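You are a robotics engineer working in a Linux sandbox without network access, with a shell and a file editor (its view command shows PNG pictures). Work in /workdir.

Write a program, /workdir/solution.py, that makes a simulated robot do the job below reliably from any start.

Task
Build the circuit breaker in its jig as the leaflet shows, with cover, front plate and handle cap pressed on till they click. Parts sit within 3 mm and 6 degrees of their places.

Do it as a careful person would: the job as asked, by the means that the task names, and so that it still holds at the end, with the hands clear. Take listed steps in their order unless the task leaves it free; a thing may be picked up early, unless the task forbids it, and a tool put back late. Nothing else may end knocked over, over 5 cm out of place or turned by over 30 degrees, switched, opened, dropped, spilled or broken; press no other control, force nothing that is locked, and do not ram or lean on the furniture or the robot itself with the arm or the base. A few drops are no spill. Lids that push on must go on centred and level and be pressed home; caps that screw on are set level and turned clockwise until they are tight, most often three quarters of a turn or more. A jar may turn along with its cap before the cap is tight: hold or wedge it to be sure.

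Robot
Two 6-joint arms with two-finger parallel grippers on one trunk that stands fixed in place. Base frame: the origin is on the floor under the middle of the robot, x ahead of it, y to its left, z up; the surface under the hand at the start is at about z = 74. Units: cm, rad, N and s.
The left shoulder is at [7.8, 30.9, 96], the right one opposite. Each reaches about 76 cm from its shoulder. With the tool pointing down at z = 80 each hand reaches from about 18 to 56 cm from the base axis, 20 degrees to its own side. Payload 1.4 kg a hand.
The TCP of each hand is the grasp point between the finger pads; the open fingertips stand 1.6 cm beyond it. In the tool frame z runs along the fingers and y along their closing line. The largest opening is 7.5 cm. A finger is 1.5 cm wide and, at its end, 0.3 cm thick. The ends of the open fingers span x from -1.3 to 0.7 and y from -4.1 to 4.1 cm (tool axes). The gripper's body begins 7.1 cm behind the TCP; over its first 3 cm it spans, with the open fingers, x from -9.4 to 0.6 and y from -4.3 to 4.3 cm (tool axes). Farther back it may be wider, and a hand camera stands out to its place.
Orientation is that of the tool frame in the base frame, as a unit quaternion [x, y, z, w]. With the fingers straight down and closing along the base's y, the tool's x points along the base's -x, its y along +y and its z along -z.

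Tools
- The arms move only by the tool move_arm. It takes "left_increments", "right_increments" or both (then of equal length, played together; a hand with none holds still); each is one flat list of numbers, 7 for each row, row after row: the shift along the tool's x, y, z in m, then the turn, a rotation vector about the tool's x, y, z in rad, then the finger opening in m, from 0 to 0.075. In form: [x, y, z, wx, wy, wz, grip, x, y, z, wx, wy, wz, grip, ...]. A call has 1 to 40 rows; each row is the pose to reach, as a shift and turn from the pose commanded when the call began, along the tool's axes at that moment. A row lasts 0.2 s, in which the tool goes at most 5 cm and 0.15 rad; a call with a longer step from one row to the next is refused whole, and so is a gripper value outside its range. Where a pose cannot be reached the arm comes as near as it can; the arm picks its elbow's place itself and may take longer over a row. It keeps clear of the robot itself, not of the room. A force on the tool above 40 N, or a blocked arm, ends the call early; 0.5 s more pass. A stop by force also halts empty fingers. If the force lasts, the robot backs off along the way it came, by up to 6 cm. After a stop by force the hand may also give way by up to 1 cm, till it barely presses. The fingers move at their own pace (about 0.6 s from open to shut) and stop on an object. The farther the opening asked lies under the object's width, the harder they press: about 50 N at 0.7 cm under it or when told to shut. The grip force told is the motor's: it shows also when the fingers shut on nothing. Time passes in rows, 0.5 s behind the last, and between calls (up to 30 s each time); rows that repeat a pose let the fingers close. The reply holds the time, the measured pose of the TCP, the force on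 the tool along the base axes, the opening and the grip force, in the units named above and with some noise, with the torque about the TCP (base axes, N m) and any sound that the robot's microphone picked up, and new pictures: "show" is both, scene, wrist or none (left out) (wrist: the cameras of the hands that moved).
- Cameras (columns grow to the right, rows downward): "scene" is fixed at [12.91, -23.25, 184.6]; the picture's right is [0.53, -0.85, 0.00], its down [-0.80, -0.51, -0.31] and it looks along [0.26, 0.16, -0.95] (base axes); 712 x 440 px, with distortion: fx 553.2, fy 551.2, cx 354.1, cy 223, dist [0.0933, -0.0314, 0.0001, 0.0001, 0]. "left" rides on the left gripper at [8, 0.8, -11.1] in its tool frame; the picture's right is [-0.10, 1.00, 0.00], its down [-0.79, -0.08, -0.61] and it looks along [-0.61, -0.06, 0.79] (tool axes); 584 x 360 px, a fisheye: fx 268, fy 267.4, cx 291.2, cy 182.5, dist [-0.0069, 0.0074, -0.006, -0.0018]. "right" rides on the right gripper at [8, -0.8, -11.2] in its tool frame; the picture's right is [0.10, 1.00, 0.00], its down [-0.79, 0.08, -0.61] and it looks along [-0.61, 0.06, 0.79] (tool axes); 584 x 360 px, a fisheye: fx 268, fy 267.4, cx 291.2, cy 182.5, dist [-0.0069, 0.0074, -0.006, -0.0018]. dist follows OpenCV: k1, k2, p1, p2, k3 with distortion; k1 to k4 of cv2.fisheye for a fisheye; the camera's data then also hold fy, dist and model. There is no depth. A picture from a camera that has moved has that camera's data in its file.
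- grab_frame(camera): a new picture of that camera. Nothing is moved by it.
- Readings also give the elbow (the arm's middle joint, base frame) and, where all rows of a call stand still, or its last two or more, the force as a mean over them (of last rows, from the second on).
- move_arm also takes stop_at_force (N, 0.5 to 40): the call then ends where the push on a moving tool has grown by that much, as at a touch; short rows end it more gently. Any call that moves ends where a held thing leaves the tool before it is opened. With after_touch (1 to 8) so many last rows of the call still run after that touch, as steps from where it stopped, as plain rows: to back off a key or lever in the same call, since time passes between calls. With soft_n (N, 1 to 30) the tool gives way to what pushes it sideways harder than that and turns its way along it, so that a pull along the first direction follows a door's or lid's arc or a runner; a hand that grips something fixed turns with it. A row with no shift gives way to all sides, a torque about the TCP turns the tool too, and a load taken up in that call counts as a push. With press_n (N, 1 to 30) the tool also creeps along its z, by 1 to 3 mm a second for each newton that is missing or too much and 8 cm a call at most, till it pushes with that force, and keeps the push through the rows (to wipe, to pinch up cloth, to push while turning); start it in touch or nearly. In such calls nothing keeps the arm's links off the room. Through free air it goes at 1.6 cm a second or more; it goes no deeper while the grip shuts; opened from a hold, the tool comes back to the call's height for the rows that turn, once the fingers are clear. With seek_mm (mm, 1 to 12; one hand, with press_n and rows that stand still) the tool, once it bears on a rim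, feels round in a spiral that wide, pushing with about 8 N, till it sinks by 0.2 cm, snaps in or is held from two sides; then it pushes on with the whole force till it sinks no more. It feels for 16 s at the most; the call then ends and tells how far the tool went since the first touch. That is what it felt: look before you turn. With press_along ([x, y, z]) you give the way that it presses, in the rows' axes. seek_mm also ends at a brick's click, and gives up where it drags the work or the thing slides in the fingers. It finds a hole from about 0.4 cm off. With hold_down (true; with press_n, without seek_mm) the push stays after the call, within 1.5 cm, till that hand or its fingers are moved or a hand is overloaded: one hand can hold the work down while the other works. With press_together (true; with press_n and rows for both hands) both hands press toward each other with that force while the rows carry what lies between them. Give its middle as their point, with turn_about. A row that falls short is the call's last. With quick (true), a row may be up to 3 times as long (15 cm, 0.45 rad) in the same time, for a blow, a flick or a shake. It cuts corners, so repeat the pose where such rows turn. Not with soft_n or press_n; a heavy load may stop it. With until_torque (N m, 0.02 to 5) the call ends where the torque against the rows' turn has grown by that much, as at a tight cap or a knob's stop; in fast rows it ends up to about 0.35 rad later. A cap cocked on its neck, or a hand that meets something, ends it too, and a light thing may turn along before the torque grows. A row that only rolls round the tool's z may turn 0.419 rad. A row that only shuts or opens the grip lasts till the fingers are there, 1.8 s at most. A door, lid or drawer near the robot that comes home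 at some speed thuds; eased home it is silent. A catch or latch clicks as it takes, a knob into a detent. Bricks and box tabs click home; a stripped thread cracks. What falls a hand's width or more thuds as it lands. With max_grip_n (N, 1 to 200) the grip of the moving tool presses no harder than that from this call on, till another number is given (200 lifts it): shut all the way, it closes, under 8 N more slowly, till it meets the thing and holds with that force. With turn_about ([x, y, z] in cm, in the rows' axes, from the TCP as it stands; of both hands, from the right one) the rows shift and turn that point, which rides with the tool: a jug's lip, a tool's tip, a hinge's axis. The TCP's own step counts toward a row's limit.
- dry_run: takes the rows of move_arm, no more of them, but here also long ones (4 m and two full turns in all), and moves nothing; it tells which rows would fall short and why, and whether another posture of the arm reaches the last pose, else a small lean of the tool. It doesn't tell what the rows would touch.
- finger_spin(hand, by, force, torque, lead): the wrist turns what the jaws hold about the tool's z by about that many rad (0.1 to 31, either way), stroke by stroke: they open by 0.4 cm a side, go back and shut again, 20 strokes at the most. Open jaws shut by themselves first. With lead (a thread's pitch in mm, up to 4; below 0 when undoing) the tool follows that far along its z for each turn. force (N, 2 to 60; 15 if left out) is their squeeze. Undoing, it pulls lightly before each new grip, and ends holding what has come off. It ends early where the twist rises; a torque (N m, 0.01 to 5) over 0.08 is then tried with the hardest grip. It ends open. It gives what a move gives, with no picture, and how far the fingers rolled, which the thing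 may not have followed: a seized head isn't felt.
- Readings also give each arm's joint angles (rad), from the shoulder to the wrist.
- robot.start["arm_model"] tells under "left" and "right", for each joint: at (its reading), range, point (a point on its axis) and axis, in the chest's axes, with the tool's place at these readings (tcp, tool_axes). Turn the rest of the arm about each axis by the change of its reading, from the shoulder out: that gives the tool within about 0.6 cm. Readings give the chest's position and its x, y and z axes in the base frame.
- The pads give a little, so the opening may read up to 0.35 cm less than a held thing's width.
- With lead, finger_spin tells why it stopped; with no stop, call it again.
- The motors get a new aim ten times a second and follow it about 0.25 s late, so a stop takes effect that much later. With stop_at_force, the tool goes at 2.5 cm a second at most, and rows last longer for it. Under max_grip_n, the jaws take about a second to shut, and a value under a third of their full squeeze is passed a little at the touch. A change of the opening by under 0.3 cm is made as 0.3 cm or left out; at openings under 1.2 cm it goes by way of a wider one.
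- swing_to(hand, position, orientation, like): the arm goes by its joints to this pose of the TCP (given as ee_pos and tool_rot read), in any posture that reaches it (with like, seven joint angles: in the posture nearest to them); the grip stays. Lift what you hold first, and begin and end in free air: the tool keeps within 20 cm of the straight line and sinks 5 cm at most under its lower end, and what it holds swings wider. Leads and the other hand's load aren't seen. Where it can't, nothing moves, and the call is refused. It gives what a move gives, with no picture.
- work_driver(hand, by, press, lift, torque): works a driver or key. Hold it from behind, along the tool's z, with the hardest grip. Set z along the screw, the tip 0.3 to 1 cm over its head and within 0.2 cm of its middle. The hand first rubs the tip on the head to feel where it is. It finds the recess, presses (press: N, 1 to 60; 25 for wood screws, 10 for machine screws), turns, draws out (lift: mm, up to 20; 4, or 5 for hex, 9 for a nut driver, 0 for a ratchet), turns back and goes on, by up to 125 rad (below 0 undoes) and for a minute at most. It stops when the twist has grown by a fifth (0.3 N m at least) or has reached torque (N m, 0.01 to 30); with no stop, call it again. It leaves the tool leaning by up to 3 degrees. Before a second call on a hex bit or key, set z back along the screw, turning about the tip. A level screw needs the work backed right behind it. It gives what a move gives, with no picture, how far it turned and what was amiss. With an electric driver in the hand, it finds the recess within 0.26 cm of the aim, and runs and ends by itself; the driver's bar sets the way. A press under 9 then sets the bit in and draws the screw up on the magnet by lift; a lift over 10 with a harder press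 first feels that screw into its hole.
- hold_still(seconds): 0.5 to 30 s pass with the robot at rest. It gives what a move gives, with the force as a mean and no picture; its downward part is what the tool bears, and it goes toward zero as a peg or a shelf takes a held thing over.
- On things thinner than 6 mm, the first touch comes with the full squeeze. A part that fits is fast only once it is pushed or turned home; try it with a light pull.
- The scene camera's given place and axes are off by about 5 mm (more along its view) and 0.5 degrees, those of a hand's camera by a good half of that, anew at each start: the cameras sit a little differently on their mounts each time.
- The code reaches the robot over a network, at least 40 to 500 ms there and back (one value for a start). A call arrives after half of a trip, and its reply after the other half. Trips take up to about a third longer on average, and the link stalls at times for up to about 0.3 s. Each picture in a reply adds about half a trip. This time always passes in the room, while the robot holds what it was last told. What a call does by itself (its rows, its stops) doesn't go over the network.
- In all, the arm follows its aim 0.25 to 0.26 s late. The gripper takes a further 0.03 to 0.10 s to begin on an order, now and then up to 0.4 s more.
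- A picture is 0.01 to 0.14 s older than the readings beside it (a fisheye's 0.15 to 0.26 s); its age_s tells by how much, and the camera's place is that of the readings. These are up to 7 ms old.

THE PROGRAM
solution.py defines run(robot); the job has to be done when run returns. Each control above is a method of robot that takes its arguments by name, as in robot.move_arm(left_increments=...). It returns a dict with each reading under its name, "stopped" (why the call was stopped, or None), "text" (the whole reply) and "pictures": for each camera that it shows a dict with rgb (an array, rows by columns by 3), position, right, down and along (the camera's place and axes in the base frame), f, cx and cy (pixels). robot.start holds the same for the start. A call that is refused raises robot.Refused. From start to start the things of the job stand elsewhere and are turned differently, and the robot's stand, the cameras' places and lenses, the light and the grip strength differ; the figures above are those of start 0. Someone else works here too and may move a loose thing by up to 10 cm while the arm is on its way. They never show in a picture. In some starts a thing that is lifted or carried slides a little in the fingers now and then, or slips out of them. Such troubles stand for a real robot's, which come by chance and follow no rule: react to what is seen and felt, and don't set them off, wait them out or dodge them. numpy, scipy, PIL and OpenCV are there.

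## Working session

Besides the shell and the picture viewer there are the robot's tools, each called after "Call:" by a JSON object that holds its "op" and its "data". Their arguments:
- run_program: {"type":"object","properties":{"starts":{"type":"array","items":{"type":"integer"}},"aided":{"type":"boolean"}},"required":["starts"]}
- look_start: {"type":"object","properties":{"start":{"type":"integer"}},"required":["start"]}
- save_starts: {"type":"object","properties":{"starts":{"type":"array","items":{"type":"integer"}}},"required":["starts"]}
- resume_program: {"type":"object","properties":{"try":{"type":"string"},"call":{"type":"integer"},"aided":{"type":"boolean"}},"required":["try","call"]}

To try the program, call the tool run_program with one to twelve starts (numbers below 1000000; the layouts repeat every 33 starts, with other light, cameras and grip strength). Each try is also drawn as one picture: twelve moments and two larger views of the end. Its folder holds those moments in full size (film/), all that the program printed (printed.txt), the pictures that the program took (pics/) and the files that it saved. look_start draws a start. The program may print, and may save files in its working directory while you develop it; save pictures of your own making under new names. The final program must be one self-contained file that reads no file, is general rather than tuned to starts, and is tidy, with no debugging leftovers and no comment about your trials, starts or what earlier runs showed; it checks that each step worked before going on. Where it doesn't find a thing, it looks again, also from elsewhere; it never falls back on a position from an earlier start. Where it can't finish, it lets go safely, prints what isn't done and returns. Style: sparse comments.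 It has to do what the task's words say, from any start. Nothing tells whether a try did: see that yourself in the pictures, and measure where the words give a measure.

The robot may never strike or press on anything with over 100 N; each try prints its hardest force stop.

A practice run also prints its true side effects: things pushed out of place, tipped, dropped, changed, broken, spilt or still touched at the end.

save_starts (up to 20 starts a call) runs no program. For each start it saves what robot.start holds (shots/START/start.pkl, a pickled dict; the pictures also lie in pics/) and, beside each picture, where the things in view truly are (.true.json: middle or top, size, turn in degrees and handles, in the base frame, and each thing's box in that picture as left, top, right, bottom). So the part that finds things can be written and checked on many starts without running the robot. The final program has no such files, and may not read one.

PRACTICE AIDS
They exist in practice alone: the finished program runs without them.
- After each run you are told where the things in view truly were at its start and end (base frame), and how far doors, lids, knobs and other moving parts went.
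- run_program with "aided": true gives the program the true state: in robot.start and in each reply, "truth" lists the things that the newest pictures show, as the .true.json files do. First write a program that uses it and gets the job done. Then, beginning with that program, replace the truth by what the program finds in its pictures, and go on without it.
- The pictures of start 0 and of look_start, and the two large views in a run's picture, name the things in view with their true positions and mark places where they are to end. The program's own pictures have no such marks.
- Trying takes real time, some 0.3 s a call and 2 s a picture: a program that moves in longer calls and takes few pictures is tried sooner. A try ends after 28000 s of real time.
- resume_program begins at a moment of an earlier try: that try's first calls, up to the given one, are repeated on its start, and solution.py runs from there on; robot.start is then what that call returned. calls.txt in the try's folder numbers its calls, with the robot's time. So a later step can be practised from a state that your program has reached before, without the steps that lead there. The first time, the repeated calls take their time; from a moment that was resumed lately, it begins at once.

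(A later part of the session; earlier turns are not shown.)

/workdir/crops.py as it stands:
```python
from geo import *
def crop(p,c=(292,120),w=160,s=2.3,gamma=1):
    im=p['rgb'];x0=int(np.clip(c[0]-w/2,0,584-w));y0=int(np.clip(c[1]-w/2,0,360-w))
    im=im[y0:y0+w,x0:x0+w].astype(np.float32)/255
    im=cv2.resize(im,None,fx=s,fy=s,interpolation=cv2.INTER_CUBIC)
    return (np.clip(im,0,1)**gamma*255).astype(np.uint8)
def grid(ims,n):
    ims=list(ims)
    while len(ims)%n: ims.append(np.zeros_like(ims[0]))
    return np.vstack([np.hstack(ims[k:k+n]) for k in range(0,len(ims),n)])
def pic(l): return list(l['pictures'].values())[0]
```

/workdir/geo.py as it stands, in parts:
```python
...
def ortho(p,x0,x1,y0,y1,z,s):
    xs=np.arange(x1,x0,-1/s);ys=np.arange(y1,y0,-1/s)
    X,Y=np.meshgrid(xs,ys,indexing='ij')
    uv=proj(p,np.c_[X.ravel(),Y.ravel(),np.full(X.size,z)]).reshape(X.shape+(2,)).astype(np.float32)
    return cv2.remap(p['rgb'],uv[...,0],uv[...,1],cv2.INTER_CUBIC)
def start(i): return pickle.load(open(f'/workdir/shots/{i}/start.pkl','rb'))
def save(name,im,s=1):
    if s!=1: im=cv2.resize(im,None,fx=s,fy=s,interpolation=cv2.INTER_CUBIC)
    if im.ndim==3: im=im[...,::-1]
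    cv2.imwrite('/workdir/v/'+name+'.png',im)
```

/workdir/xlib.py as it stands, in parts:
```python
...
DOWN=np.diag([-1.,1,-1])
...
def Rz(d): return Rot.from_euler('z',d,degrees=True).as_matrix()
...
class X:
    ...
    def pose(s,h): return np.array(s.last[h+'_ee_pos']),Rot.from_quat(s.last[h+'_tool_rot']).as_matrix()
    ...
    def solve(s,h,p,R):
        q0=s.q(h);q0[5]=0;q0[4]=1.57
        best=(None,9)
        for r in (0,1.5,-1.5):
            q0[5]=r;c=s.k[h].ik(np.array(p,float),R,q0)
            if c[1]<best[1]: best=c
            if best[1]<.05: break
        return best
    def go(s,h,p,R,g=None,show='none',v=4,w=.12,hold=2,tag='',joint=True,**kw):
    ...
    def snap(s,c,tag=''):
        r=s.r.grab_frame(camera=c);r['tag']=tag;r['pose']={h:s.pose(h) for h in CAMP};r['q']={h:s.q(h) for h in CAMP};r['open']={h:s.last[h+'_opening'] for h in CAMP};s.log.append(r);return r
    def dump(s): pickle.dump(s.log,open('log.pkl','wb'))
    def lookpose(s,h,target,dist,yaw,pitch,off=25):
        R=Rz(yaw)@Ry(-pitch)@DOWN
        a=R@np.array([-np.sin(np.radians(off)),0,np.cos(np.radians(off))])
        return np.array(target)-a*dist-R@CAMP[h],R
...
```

View /workdir/v/a.png

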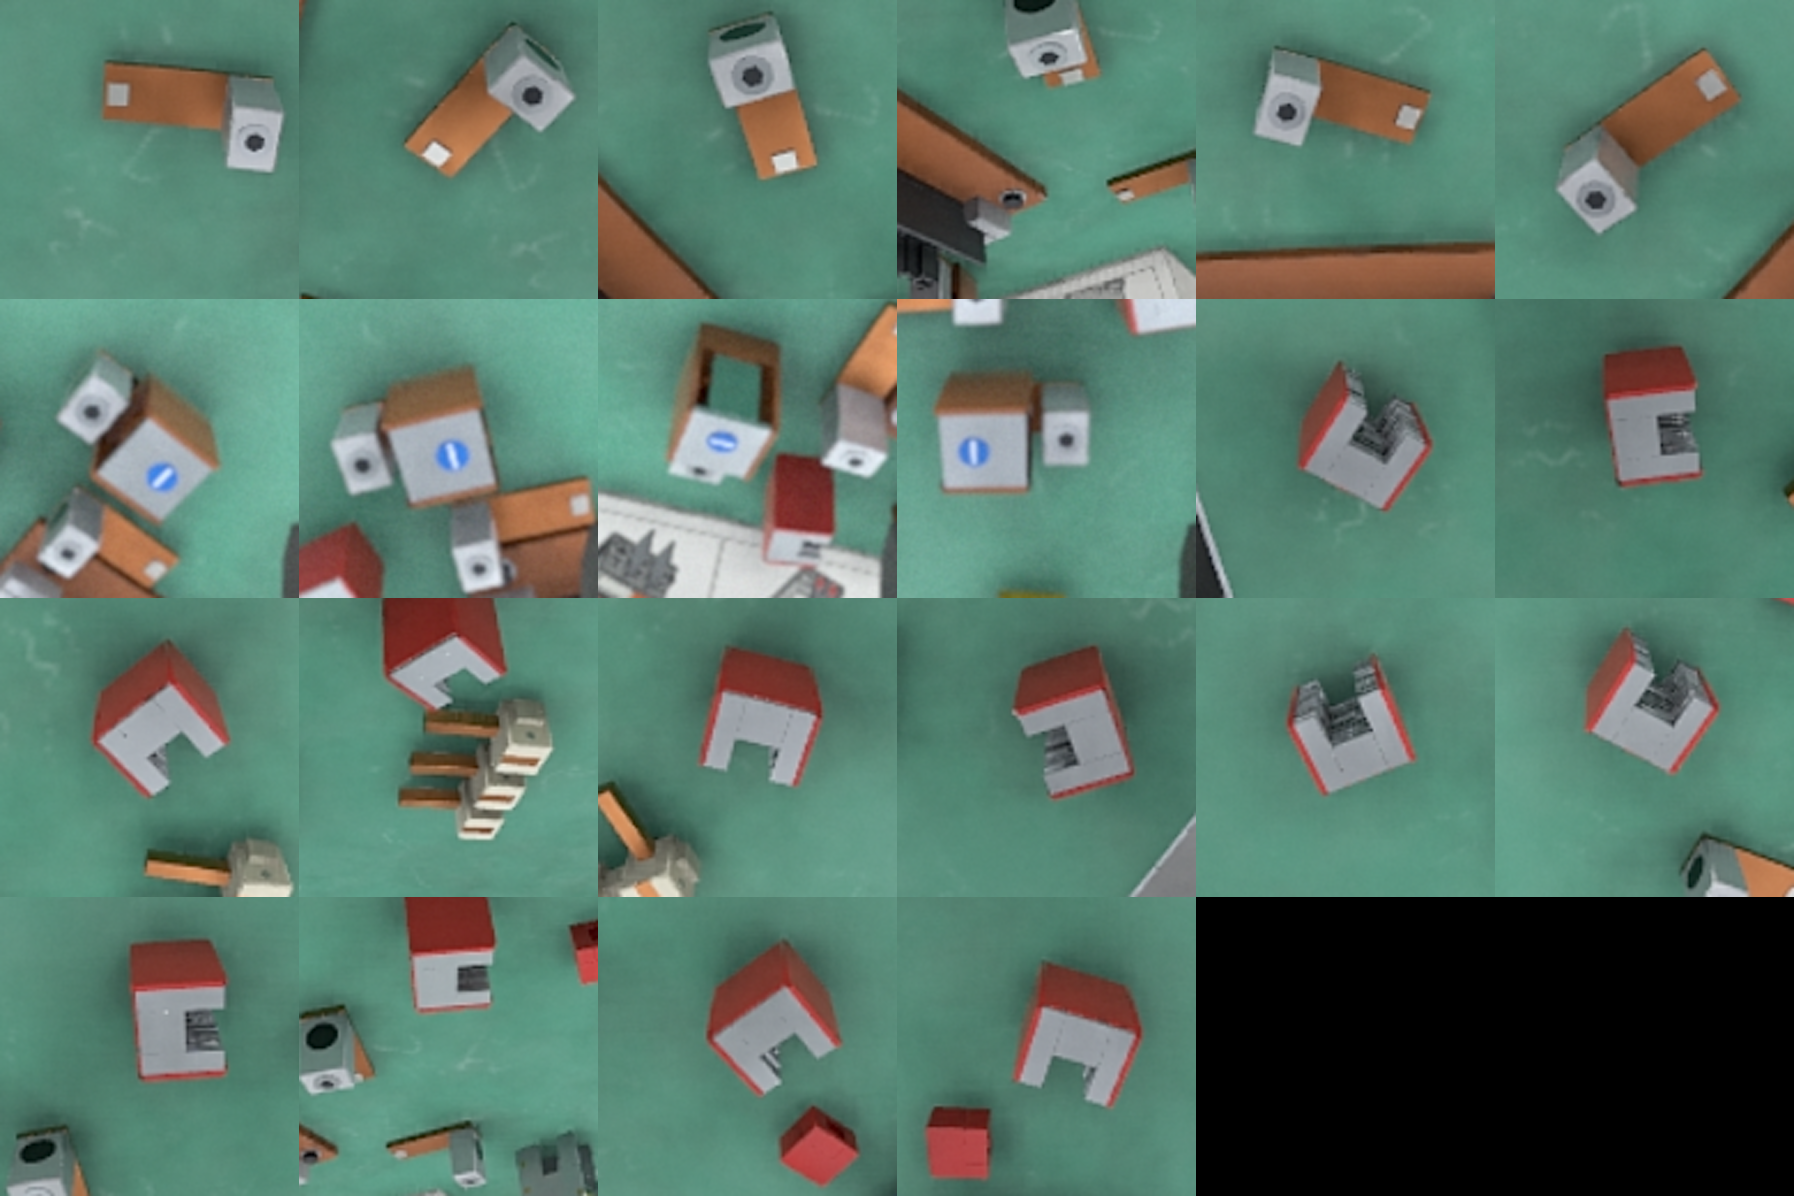

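View /workdir/v/b.png

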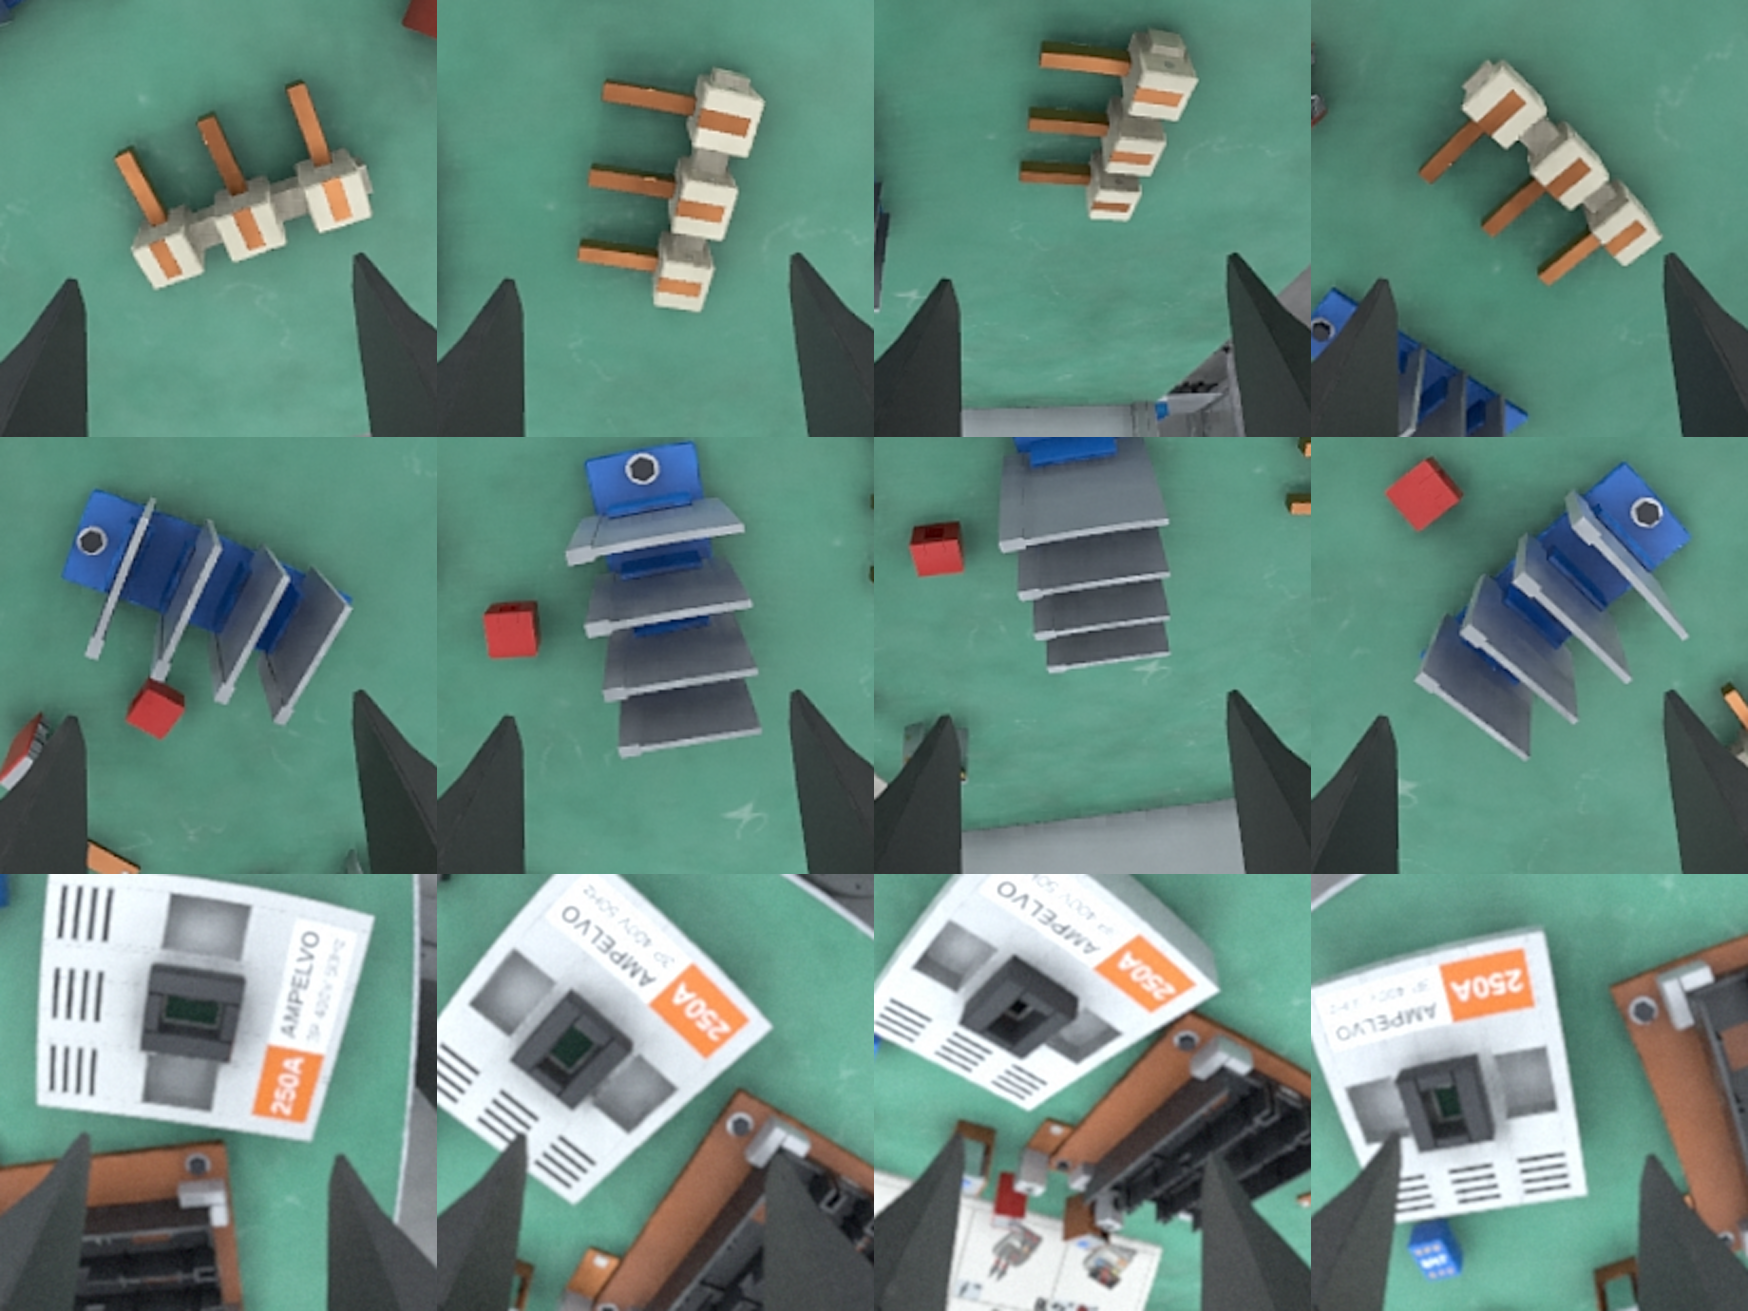

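```bash
cd /workdir; python3 -c "
from crops import *
L=pickle.load(open('runs/006_start0/log.pkl','rb'))
ims=[]
for n,w in (('cap',70),('alarm',90),('plate',200)):
    a=[crop(pic(l),c=(292,122 if n!='cap' else 115),w=w,s=300/w,gamma=.8) for l in L if l['tag']==n][:6]
    while len(a)<6:a.append(np.zeros_like(a[0]))
    ims+=[cv2.resize(i,(300,300)) for i in a]
save('a',grid(ims,6))
ims=[]
for i in range(33):
    o=ortho(start(i)['pictures']['scene'],18,82,-66,50,75,4)
    cv2.putText(o,str(i),(5,20),0,.7,(255,255,0),2);ims.append(o)
save('b',grid(ims[12:33],4))
"
```

```text
(no output)
```

View /workdir/v/a.png

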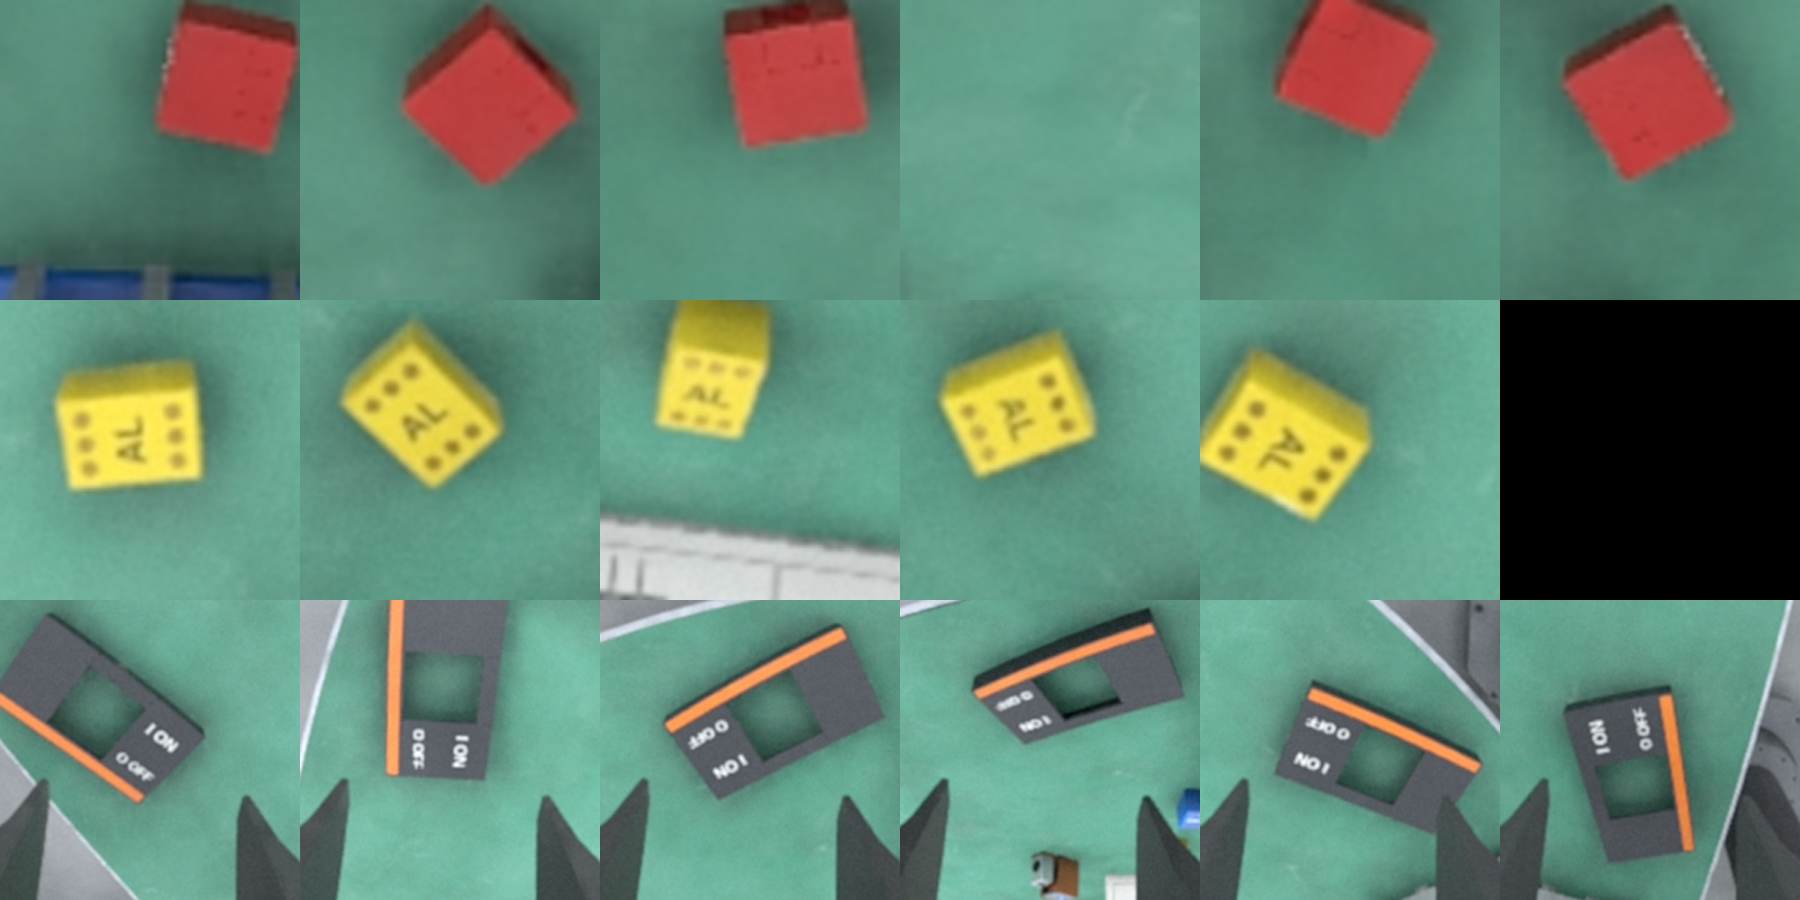

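View /workdir/v/b.png

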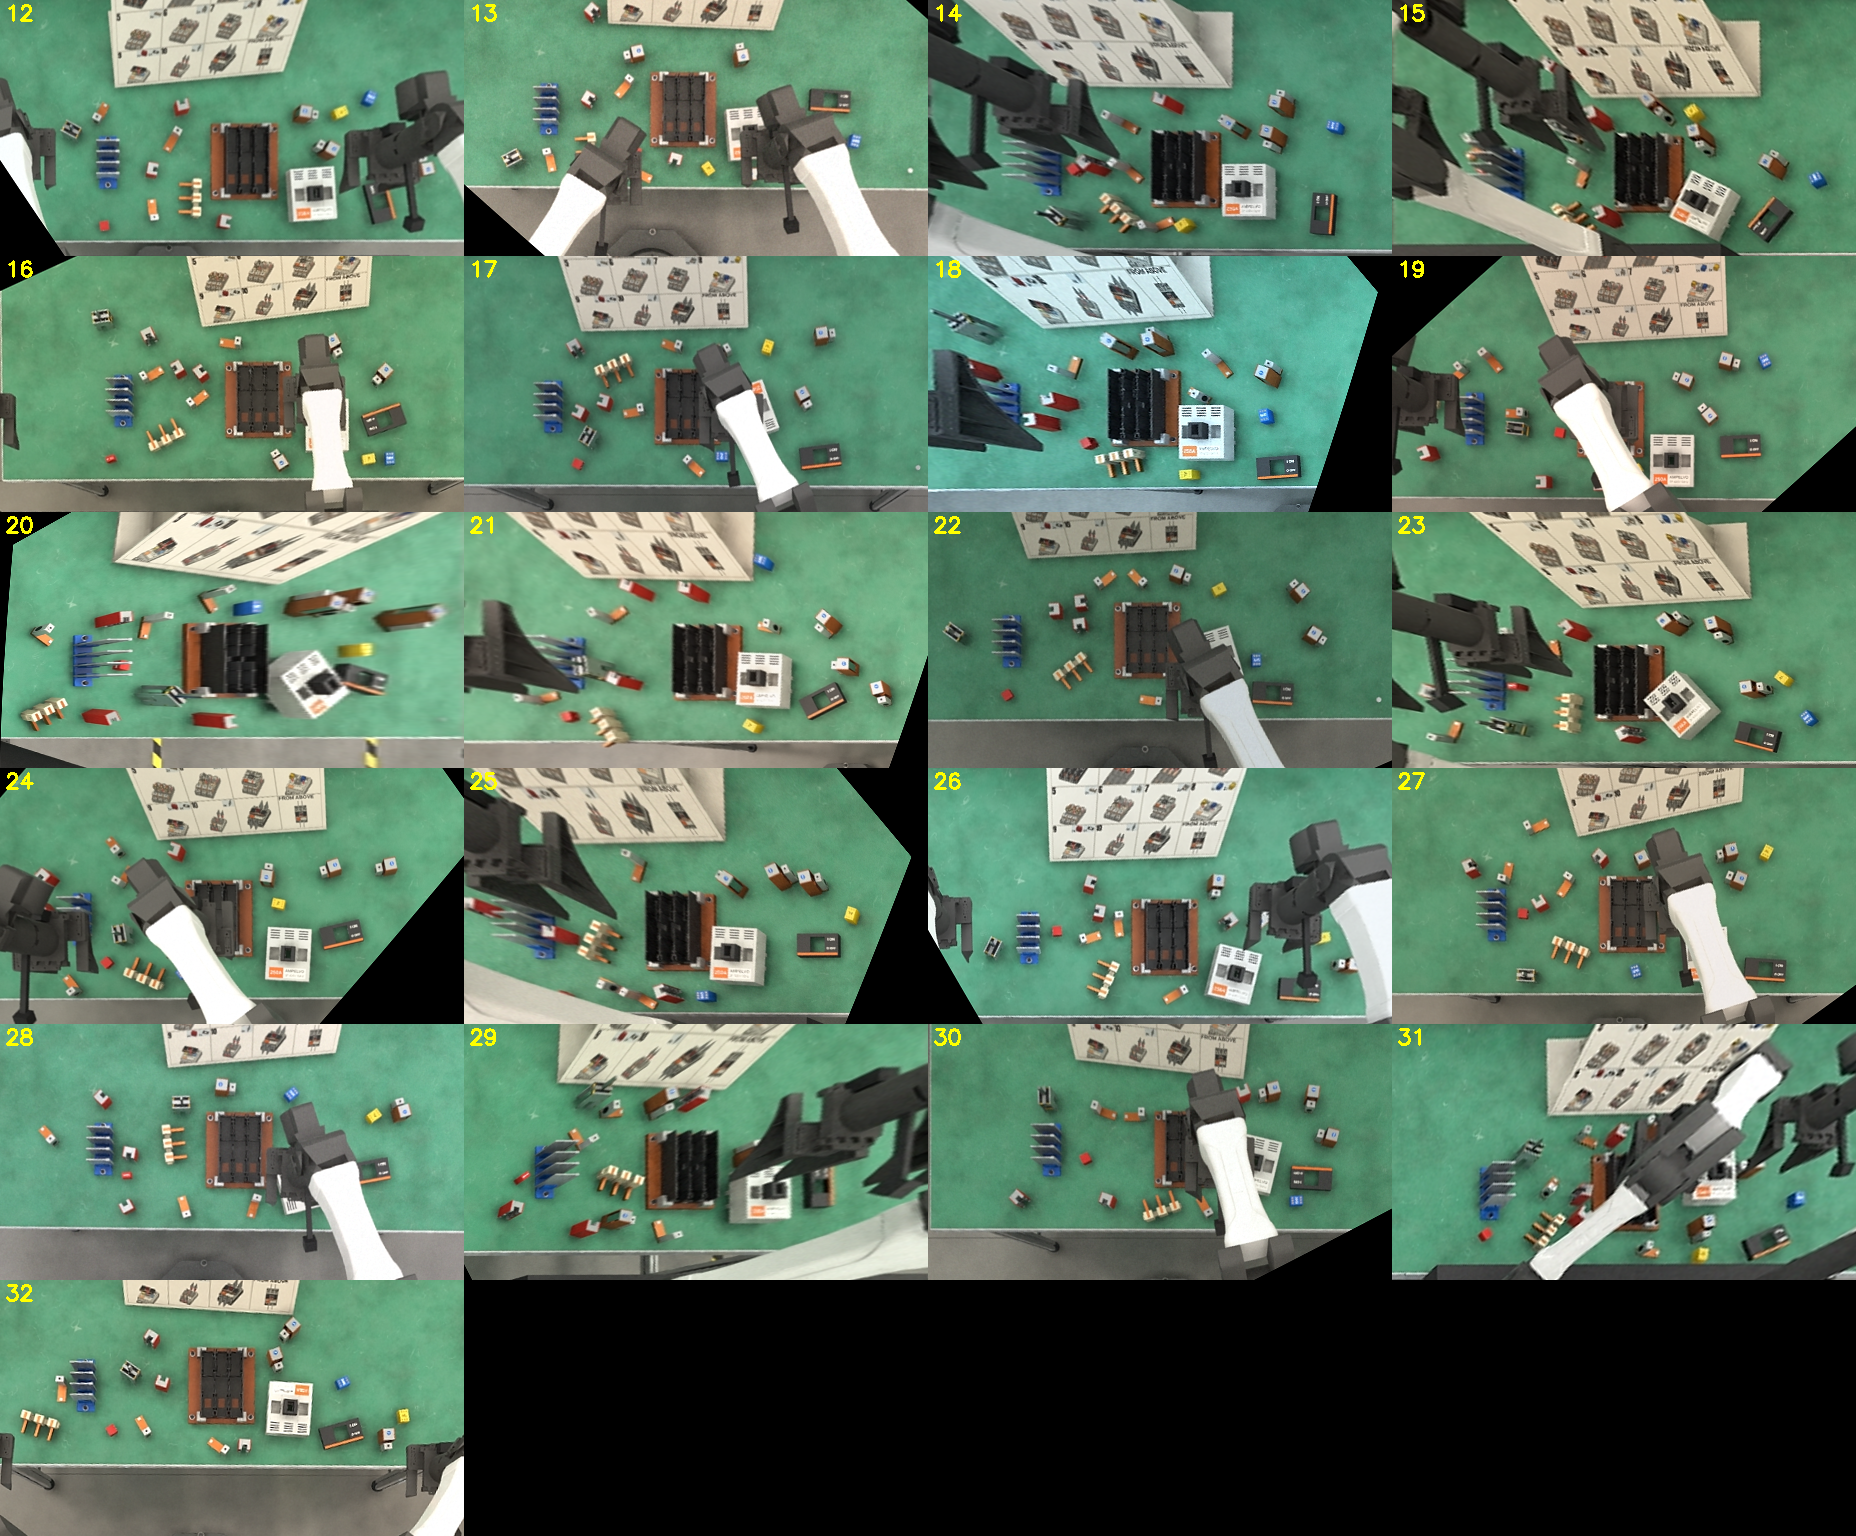

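```bash
cd /workdir
python3 -c "
from crops import *
for i in range(40):
    s=start(i);o=[]
    for h in ('left','right'):
        p=s['pictures'][h];g=cv2.cvtColor(p['rgb'],cv2.COLOR_RGB2GRAY).astype(np.float32)
        a=np.hypot(cv2.Sobel(g,-1,1,0),cv2.Sobel(g,-1,0,1));b=cv2.GaussianBlur(g,(0,0),1.5);b=np.hypot(cv2.Sobel(b,-1,1,0),cv2.Sobel(b,-1,0,1))
        m=b[50:200,100:480]>60
        n=(g-cv2.GaussianBlur(g,(0,0),2))[300:350,250:330]
        o+=[round(float(np.percentile(a[50:200,100:480][m]/b[50:200,100:480][m],80)),2),round(float(np.median(np.abs(n))),1),p['cx'],p['cy'],p['fy']]
    print(i,o,end=' ; ' if i%2==0 else '\n')
"
```

```text
0 [2.23, 2.3, 291.2, 182.5, 267.4, 1.73, 2.9, 291.2, 182.5, 267.4] ; 1 [2.31, 2.7, 291.2, 182.5, 267.4, 1.86, 2.8, 291.2, 182.5, 267.4]
2 [2.11, 2.9, 291.2, 182.5, 267.4, 1.85, 2.8, 291.2, 182.5, 267.4] ; 3 [2.14, 3.2, 291.2, 182.5, 267.4, 2.12, 3.1, 291.2, 182.5, 267.4]
4 [2.23, 3.3, 291.2, 182.5, 267.4, 2.06, 3.0, 291.2, 182.5, 267.4] ; 5 [2.1, 2.5, 291.2, 182.5, 267.4, 1.74, 2.7, 291.2, 182.5, 267.4]
6 [2.51, 2.4, 291.2, 182.5, 267.4, 2.11, 3.8, 291.2, 182.5, 267.4] ; 7 [2.48, 3.0, 291.2, 182.5, 267.4, 1.98, 2.8, 291.2, 182.5, 267.4]
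8 [2.18, 3.7, 291.2, 182.5, 267.4, 1.98, 3.1, 291.2, 182.5, 267.4] ; 9 [1.84, 3.1, 291.2, 182.5, 267.4, 2.21, 3.7, 291.2, 182.5, 267.4]
10 [2.01, 3.2, 291.2, 182.5, 267.4, 1.69, 2.7, 291.2, 182.5, 267.4] ; 11 [2.29, 3.2, 291.2, 182.5, 267.4, 2.22, 4.0, 291.2, 182.5, 267.4]
12 [2.25, 3.1, 291.2, 182.5, 267.4, 2.13, 3.4, 291.2, 182.5, 267.4] ; 13 [1.99, 4.1, 291.2, 182.5, 267.4, 1.88, 3.6, 291.2, 182.5, 267.4]
14 [1.81, 2.1, 291.2, 182.5, 267.4, 1.86, 2.9, 291.2, 182.5, 267.4] ; 15 [1.9, 2.2, 291.2, 182.5, 267.4, 1.92, 2.4, 291.2, 182.5, 267.4]
16 [1.96, 3.5, 291.2, 182.5, 267.4, 1.76, 3.5, 291.2, 182.5, 267.4] ; 17 [2.58, 3.2, 291.2, 182.5, 267.4, 1.97, 3.3, 291.2, 182.5, 267.4]
18 [1.74, 2.8, 291.2, 182.5, 267.4, 1.9, 2.5, 291.2, 182.5, 267.4] ; 19 [1.72, 3.0, 291.2, 182.5, 267.4, 2.12, 3.9, 291.2, 182.5, 267.4]
20 [1.66, 3.1, 291.2, 182.5, 267.4, 2.07, 2.9, 291.2, 182.5, 267.4] ; 21 [1.84, 3.0, 291.2, 182.5, 267.4, 2.04, 3.8, 291.2, 182.5, 267.4]
22 [1.88, 2.7, 291.2, 182.5, 267.4, 1.99, 3.7, 291.2, 182.5, 267.4] ; 23 [1.86, 2.5, 291.2, 182.5, 267.4, 1.68, 2.6, 291.2, 182.5, 267.4]
24 [1.92, 3.1, 291.2, 182.5, 267.4, 1.62, 2.6, 291.2, 182.5, 267.4] ; 25 [2.04, 3.5, 291.2, 182.5, 267.4, 1.85, 2.9, 291.2, 182.5, 267.4]
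26 [1.84, 2.5, 291.2, 182.5, 267.4, 1.85, 3.5, 291.2, 182.5, 267.4] ; 27 [2.26, 2.8, 291.2, 182.5, 267.4, 1.95, 2.9, 291.2, 182.5, 267.4]
28 [2.52, 2.9, 291.2, 182.5, 267.4, 2.0, 2.9, 291.2, 182.5, 267.4] ; 29 [1.9, 2.7, 291.2, 182.5, 267.4, 2.17, 3.6, 291.2, 182.5, 267.4]
30 [2.02, 2.9, 291.2, 182.5, 267.4, 1.94, 3.7, 291.2, 182.5, 267.4] ; 31 [1.77, 2.3, 291.2, 182.5, 267.4, 1.64, 2.7, 291.2, 182.5, 267.4]
32 [2.25, 2.8, 291.2, 182.5, 267.4, 2.01, 2.3, 291.2, 182.5, 267.4] ; 33 [2.2, 2.6, 291.2, 182.5, 267.4, 1.94, 2.2, 291.2, 182.5, 267.4]
34 [2.14, 3.0, 291.2, 182.5, 267.4, 2.04, 3.4, 291.2, 182.5, 267.4] ; 35 [2.25, 3.7, 291.2, 182.5, 267.4, 1.67, 2.5, 291.2, 182.5, 267.4]
36 [1.94, 2.5, 291.2, 182.5, 267.4, 1.61, 2.7, 291.2, 182.5, 267.4] ; 37 [2.25, 2.4, 291.2, 182.5, 267.4, 2.26, 3.3, 291.2, 182.5, 267.4]
38 [2.49, 3.9, 291.2, 182.5, 267.4, 2.13, 2.8, 291.2, 182.5, 267.4] ; 39 [2.27, 3.5, 291.2, 182.5, 267.4, 2.15, 3.8, 291.2, 182.5, 267.4]
```

```bash
cd /workdir; python3 -c "
import json
for t in json.load(open('shots/37/pics/000_scene.true.json'))['things']: print(t['name'],t['centre'],t['yaw'],end='; ')"
cat xlib.py > solution.py; cat >> solution.py <<'E'
import time
def run(robot):
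    x=X(robot);rng=np.random.default_rng(0)
    x.go('left',[28,40,97],DOWN)
    for h in ('right','left'):
        b=np.array([6,30 if h=='left' else -30])
        az=np.degrees(np.arctan2(*(np.array([45,-5])-b)[::-1]))
        for y in (-110,-75,-40,0,40,75,110):
            for pitch,c,d in ((0,[40,-5,77],19),(22,[49,-5,77],19),(-15,[42,-5,77],22),(8,[45,-5,77],27),(35,[52,-5,78],19)):
                p,R=x.lookpose(h,c,d,az+y,pitch,off=24)
                p[2]=max(p[2],82.5+max(pitch-15,0)*.12+(2 if h=='left' else 0))
                if x.solve(h,p,R)[1]<.05:
                    x.go(h,p,R,tag='jig');x.snap(h,'jig')
        p,R=x.pose(h);x.go(h,p+[-4,0,6],R);x.go(h,[30,1.2*b[1],96],DOWN)
    c=[t for t in robot.start['truth'] if t['name'].startswith('toggle')][0]['centre'][:2]+[78]
    az=np.degrees(np.arctan2(c[1]-30,c[0]-6))
    for y in (-110,-70,-35,0,35,70,110):
        for pitch in (0,25):
            p,R=x.lookpose('left',c,21,az+y,pitch,off=24);p[2]=max(p[2],86)
            if x.go('left',p,R): x.snap('left','toggle')
    x.go('left',[30,20,97],DOWN)
    for yaw in (90,0):
        x.go('right',[36,-8,90],Rz(yaw)@DOWN,g=3)
        p,R=x.lookpose('left',[38,-8,92],24,-90,45,off=24)
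        x.go('left',p+[0,6,0],R);x.go('left',p,R);x.snap('left','grip')
        x.go('left',p+[0,12,0],R)
    for g in (0,1,2,3,5,7.5):
        x.go('right',[36,-30,84],DOWN,g=g,hold=6);x.snap('right','open')
    x.dump()
E
```

```text
fixed contact [32.7, 38.0, 75.7] 149.0; splitter pack [58.4, 6.3, 76.0] 155.0; trip unit [59.2, -4.9, 76.2] -78.0; fixed contact [59.3, 14.7, 75.7] 8.0; splitter pack [45.6, 38.3, 76.0] 177.0; trip unit [49.9, -28.2, 76.2] 28.0; fixed contact [57.0, 39.4, 75.7] -152.0; splitter pack [45.9, 5.8, 76.0] 0.0; trip unit [50.1, -21.0, 76.2] 156.0; contact crossbar [33.7, 21.0, 75.3] -8.0; toggle mechanism [44.6, 13.6, 77.8] 72.0; alarm switch [53.7, -44.8, 75.1] 144.0; shunt release [57.9, -30.4, 75.1] 60.0; phase barrier [41.1, 29.0, 77.3] 0.0; phase barrier [43.7, 29.0, 77.3] 0.0; phase barrier [46.3, 29.0, 77.3] 0.0; 
```

Call:
{"op": "run_program", "data": {"starts": [37], "aided": true}}

```text
start 37: the program ran to its end; ended at 186 s after 135 calls; force stops 0; side effects: none; picture: runs/007_start37/film.png
truly, at the start (base frame, cm): fixed contact middle [32.7, 38.0, 75.7], turned 149.0 degrees; splitter pack middle [58.4, 6.3, 76.0], turned 155.0 degrees; trip unit middle [59.2, -4.9, 76.2], turned -78.0 degrees; fixed contact middle [59.3, 14.7, 75.7], turned 8.0 degrees; splitter pack middle [45.6, 38.3, 76.0], turned 177.0 degrees; trip unit middle [49.9, -28.2, 76.2], turned 28.0 degrees; fixed contact middle [57.0, 39.4, 75.7], turned -152.0 degrees; splitter pack middle [45.9, 5.8, 76.0], turned 0.0 degrees; trip unit middle [50.1, -21.0, 76.2], turned 156.0 degrees; contact crossbar middle [33.7, 21.0, 75.3], turned -8.0 degrees; toggle mechanism middle [44.6, 13.6, 77.8], turned 72.0 degrees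; alarm switch middle [53.7, -44.8, 75.1], turned 144.0 degrees; shunt release middle [57.9, -30.4, 75.1], turned 60.0 degrees; phase barrier middle [41.1, 29.0, 77.3], turned 0.0 degrees; phase barrier middle [43.7, 29.0, 77.3], turned 0.0 degrees; phase barrier middle [46.3, 29.0, 77.3], turned 0.0 degrees
truly, at the end (base frame, cm): fixed contact middle [32.7, 38.0, 75.7], turned 149.0 degrees; splitter pack middle [58.4, 6.3, 76.0], turned 155.0 degrees; trip unit middle [59.2, -4.9, 76.2], turned -78.0 degrees; fixed contact middle [59.3, 14.7, 75.7], turned 8.0 degrees; splitter pack middle [45.6, 38.3, 76.0], turned 177.0 degrees; trip unit middle [49.9, -28.2, 76.2], turned 28.0 degrees; fixed contact middle [57.0, 39.4, 75.7], turned -152.0 degrees; splitter pack middle [45.9, 5.8, 76.0], turned 0.0 degrees; trip unit middle [50.1, -21.0, 76.2], turned 156.0 degrees; contact crossbar middle [33.7, 21.0, 75.3], turned -8.0 degrees; toggle mechanism middle [44.6, 13.6, 77.8], turned 72.0 degrees; alarm switch middle [53.7, -44.8, 75.1], turned 144.0 degrees; shunt release middle [57.9, -30.4, 75.1], turned 60.0 degrees; phase barrier middle [41.1, 29.0, 77.3], turned 0.0 degrees; phase barrier middle [43.7, 29.0, 77.3], turned 0.0 degrees; phase barrier middle [46.3, 29.0, 77.3], turned 0.0 degrees
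4 12.01 86.  ] err [-0.    0.05 -0.39] [-0.3  1.5  0.5] [3.3, -1.1, 0.4] 7.51 None [0.52 0.4  1.85 0.58 1.84 0.69]
 left [44.82 12.66 86.08] err [-0.1   0.02  0.55] [ 0.3 -1.5 -0.6] [-2.4, 1.0, -1.0] 7.51 None [0.33 0.7  1.34 1.09 1.58 1.14]
 left [42.52 10.2  86.  ] err [-0.02 -0.02 -0.47] [-0.2  1.5  0.6] [3.1, -1.9, -0.5] 7.51 None [0.56 0.6  1.53 0.95 1.98 1.38]
 left [45.37 13.02 86.08] err [-0.11 -0.02 -0.06] [ 0.3 -0.7 -0.5] [-0.5, 0.9, -1.1] 7.51 None [0.31 0.61 1.5  1.02 1.58 1.82]
 unreachable [45.19308534  9.65591095 86.        ] 1.4365824910974363
 left [30. 20. 97.] err [ 0.7  -0.14  0.22] [-0.3 -0.5  1.6] [2.6, -0.3, 1.9] 7.51 None [0.33 0.13 1.72 1.28 1.57 0.36]
 right [36. -8. 90.] err [-0.02 -0.21  0.04] [-0.2  0.  -1.1] [-2.8, -1.6, -0.5] 2.96 None [ 0.72  0.52  1.48  1.14  1.57 -0.83]
 left [37.2   6.9  98.41] err [-0.82  1.2   0.1 ] [2.8 3.6 5.3] [0.1, 0.4, 1.2] 7.51 None [ 0.43  0.14  1.73  0.9   0.92 -0.9 ]
 left [37.2   0.9  98.41] err [-0.83  7.2   0.1 ] [2.8 3.6 5.3] [0.3, 0.2, 0.7] 7.51 None [ 0.43  0.14  1.73  0.9   0.92 -0.9 ]
 left [37.2  12.9  98.41] err [ 0.24 -0.39 -0.51] [ 0.2  0.1 -0.8] [2.8, 0.2, -0.8] 7.51 None [ 0.27  0.15  1.75  1.    0.82 -1.21]
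 right [36. -8. 90.] err [ 0.07  0.3  -0.03] [ 0.1 -0.7  1.1] [-0.8, -1.0, -0.1] 2.96 None [0.58 0.56 1.43 1.14 1.58 0.56]
 left [37.2   6.9  98.41] err [-0.66  0.4   0.18] [-0.7  0.7 -0.7] [-1.6, 1.6, -1.0] 7.51 None [ 0.42  0.15  1.74  0.88  0.85 -1.01]
 left [37.2   0.9  98.41] err [0.23 0.44 0.15] [ 0.3  0.1 -0.1] [-3.2, 2.0, -1.6] 7.51 None [ 0.57  0.26  1.62  0.78  0.94 -0.84]
 left [37.2  12.9  98.41] err [ 0.42 -0.28 -0.26] [ 0.7 -0.8  0.5] [2.5, -0.9, 1.1] 7.51 None [ 0.28  0.13  1.76  0.97  0.84 -1.18]
 right [ 36. -30.  84.] err [-0.13 -0.35 -0.1 ] [-0.7  0.9 -0.6] [2.8, 0.3, 0.6] 0.0 None [-0.    0.41  1.91  0.84  1.58  0.  ]
 right [ 36. -30.  84.] err [ 0.07 -0.05  0.02] [ 0.   0.1 -0.3] [2.3, -0.2, -1.3] 0.99 None [-0.    0.41  1.91  0.83  1.57  0.  ]
 right [ 36. -30.  84.] err [ 0.04 -0.01  0.03] [ 0.2 -0.2 -0.2] [2.8, 0.2, 0.1] 2.0 None [-0.    0.4   1.92  0.82  1.57  0.  ]
 right [ 36. -30.  84.] err [ 0.06  0.05 -0.03] [ 0.1 -0.2  0.1] [-0.1, -0.4, 0.6] 2.99 None [ 0.    0.4   1.92  0.82  1.57 -0.  ]
 right [ 36. -30.  84.] err [ 0.06  0.06 -0.03] [ 0.2 -0.2  0.2] [0.7, -1.0, -0.5] 4.99 None [ 0.    0.4   1.92  0.82  1.57 -0.  ]
 right [ 36. -30.  84.] err [ 0.04  0.04 -0.01] [ 0.2 -0.1  0.1] [0.4, 0.0, -0.5] 7.51 None [ 0.    0.4   1.92  0.82  1.57 -0.  ]
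```

```bash
cd /workdir; python3 -c "
from crops import *
L=pickle.load(open('runs/007_start37/log.pkl','rb'))
import collections;print(collections.Counter((l['tag'],list(l['pictures'])[0]) for l in L))
ims=[crop(pic(l),c=(292,105),w=130,s=2.3,gamma=.7) for l in L if l['tag']=='toggle'][:12]
a=grid(ims,6)
ims=[pic(l)['rgb'] for l in L if l['tag']=='grip']+[pic(l)['rgb'] for l in L if l['tag']=='open'][:4]
b=(255*(grid(ims,3)/255)**.6).astype(np.uint8)
save('a',np.vstack([a[:,:1752],b]))
"
```

```text
Counter({('jig', 'right'): 28, ('jig', 'left'): 14, ('toggle', 'left'): 12, ('open', 'right'): 6, ('grip', 'left'): 2})
```

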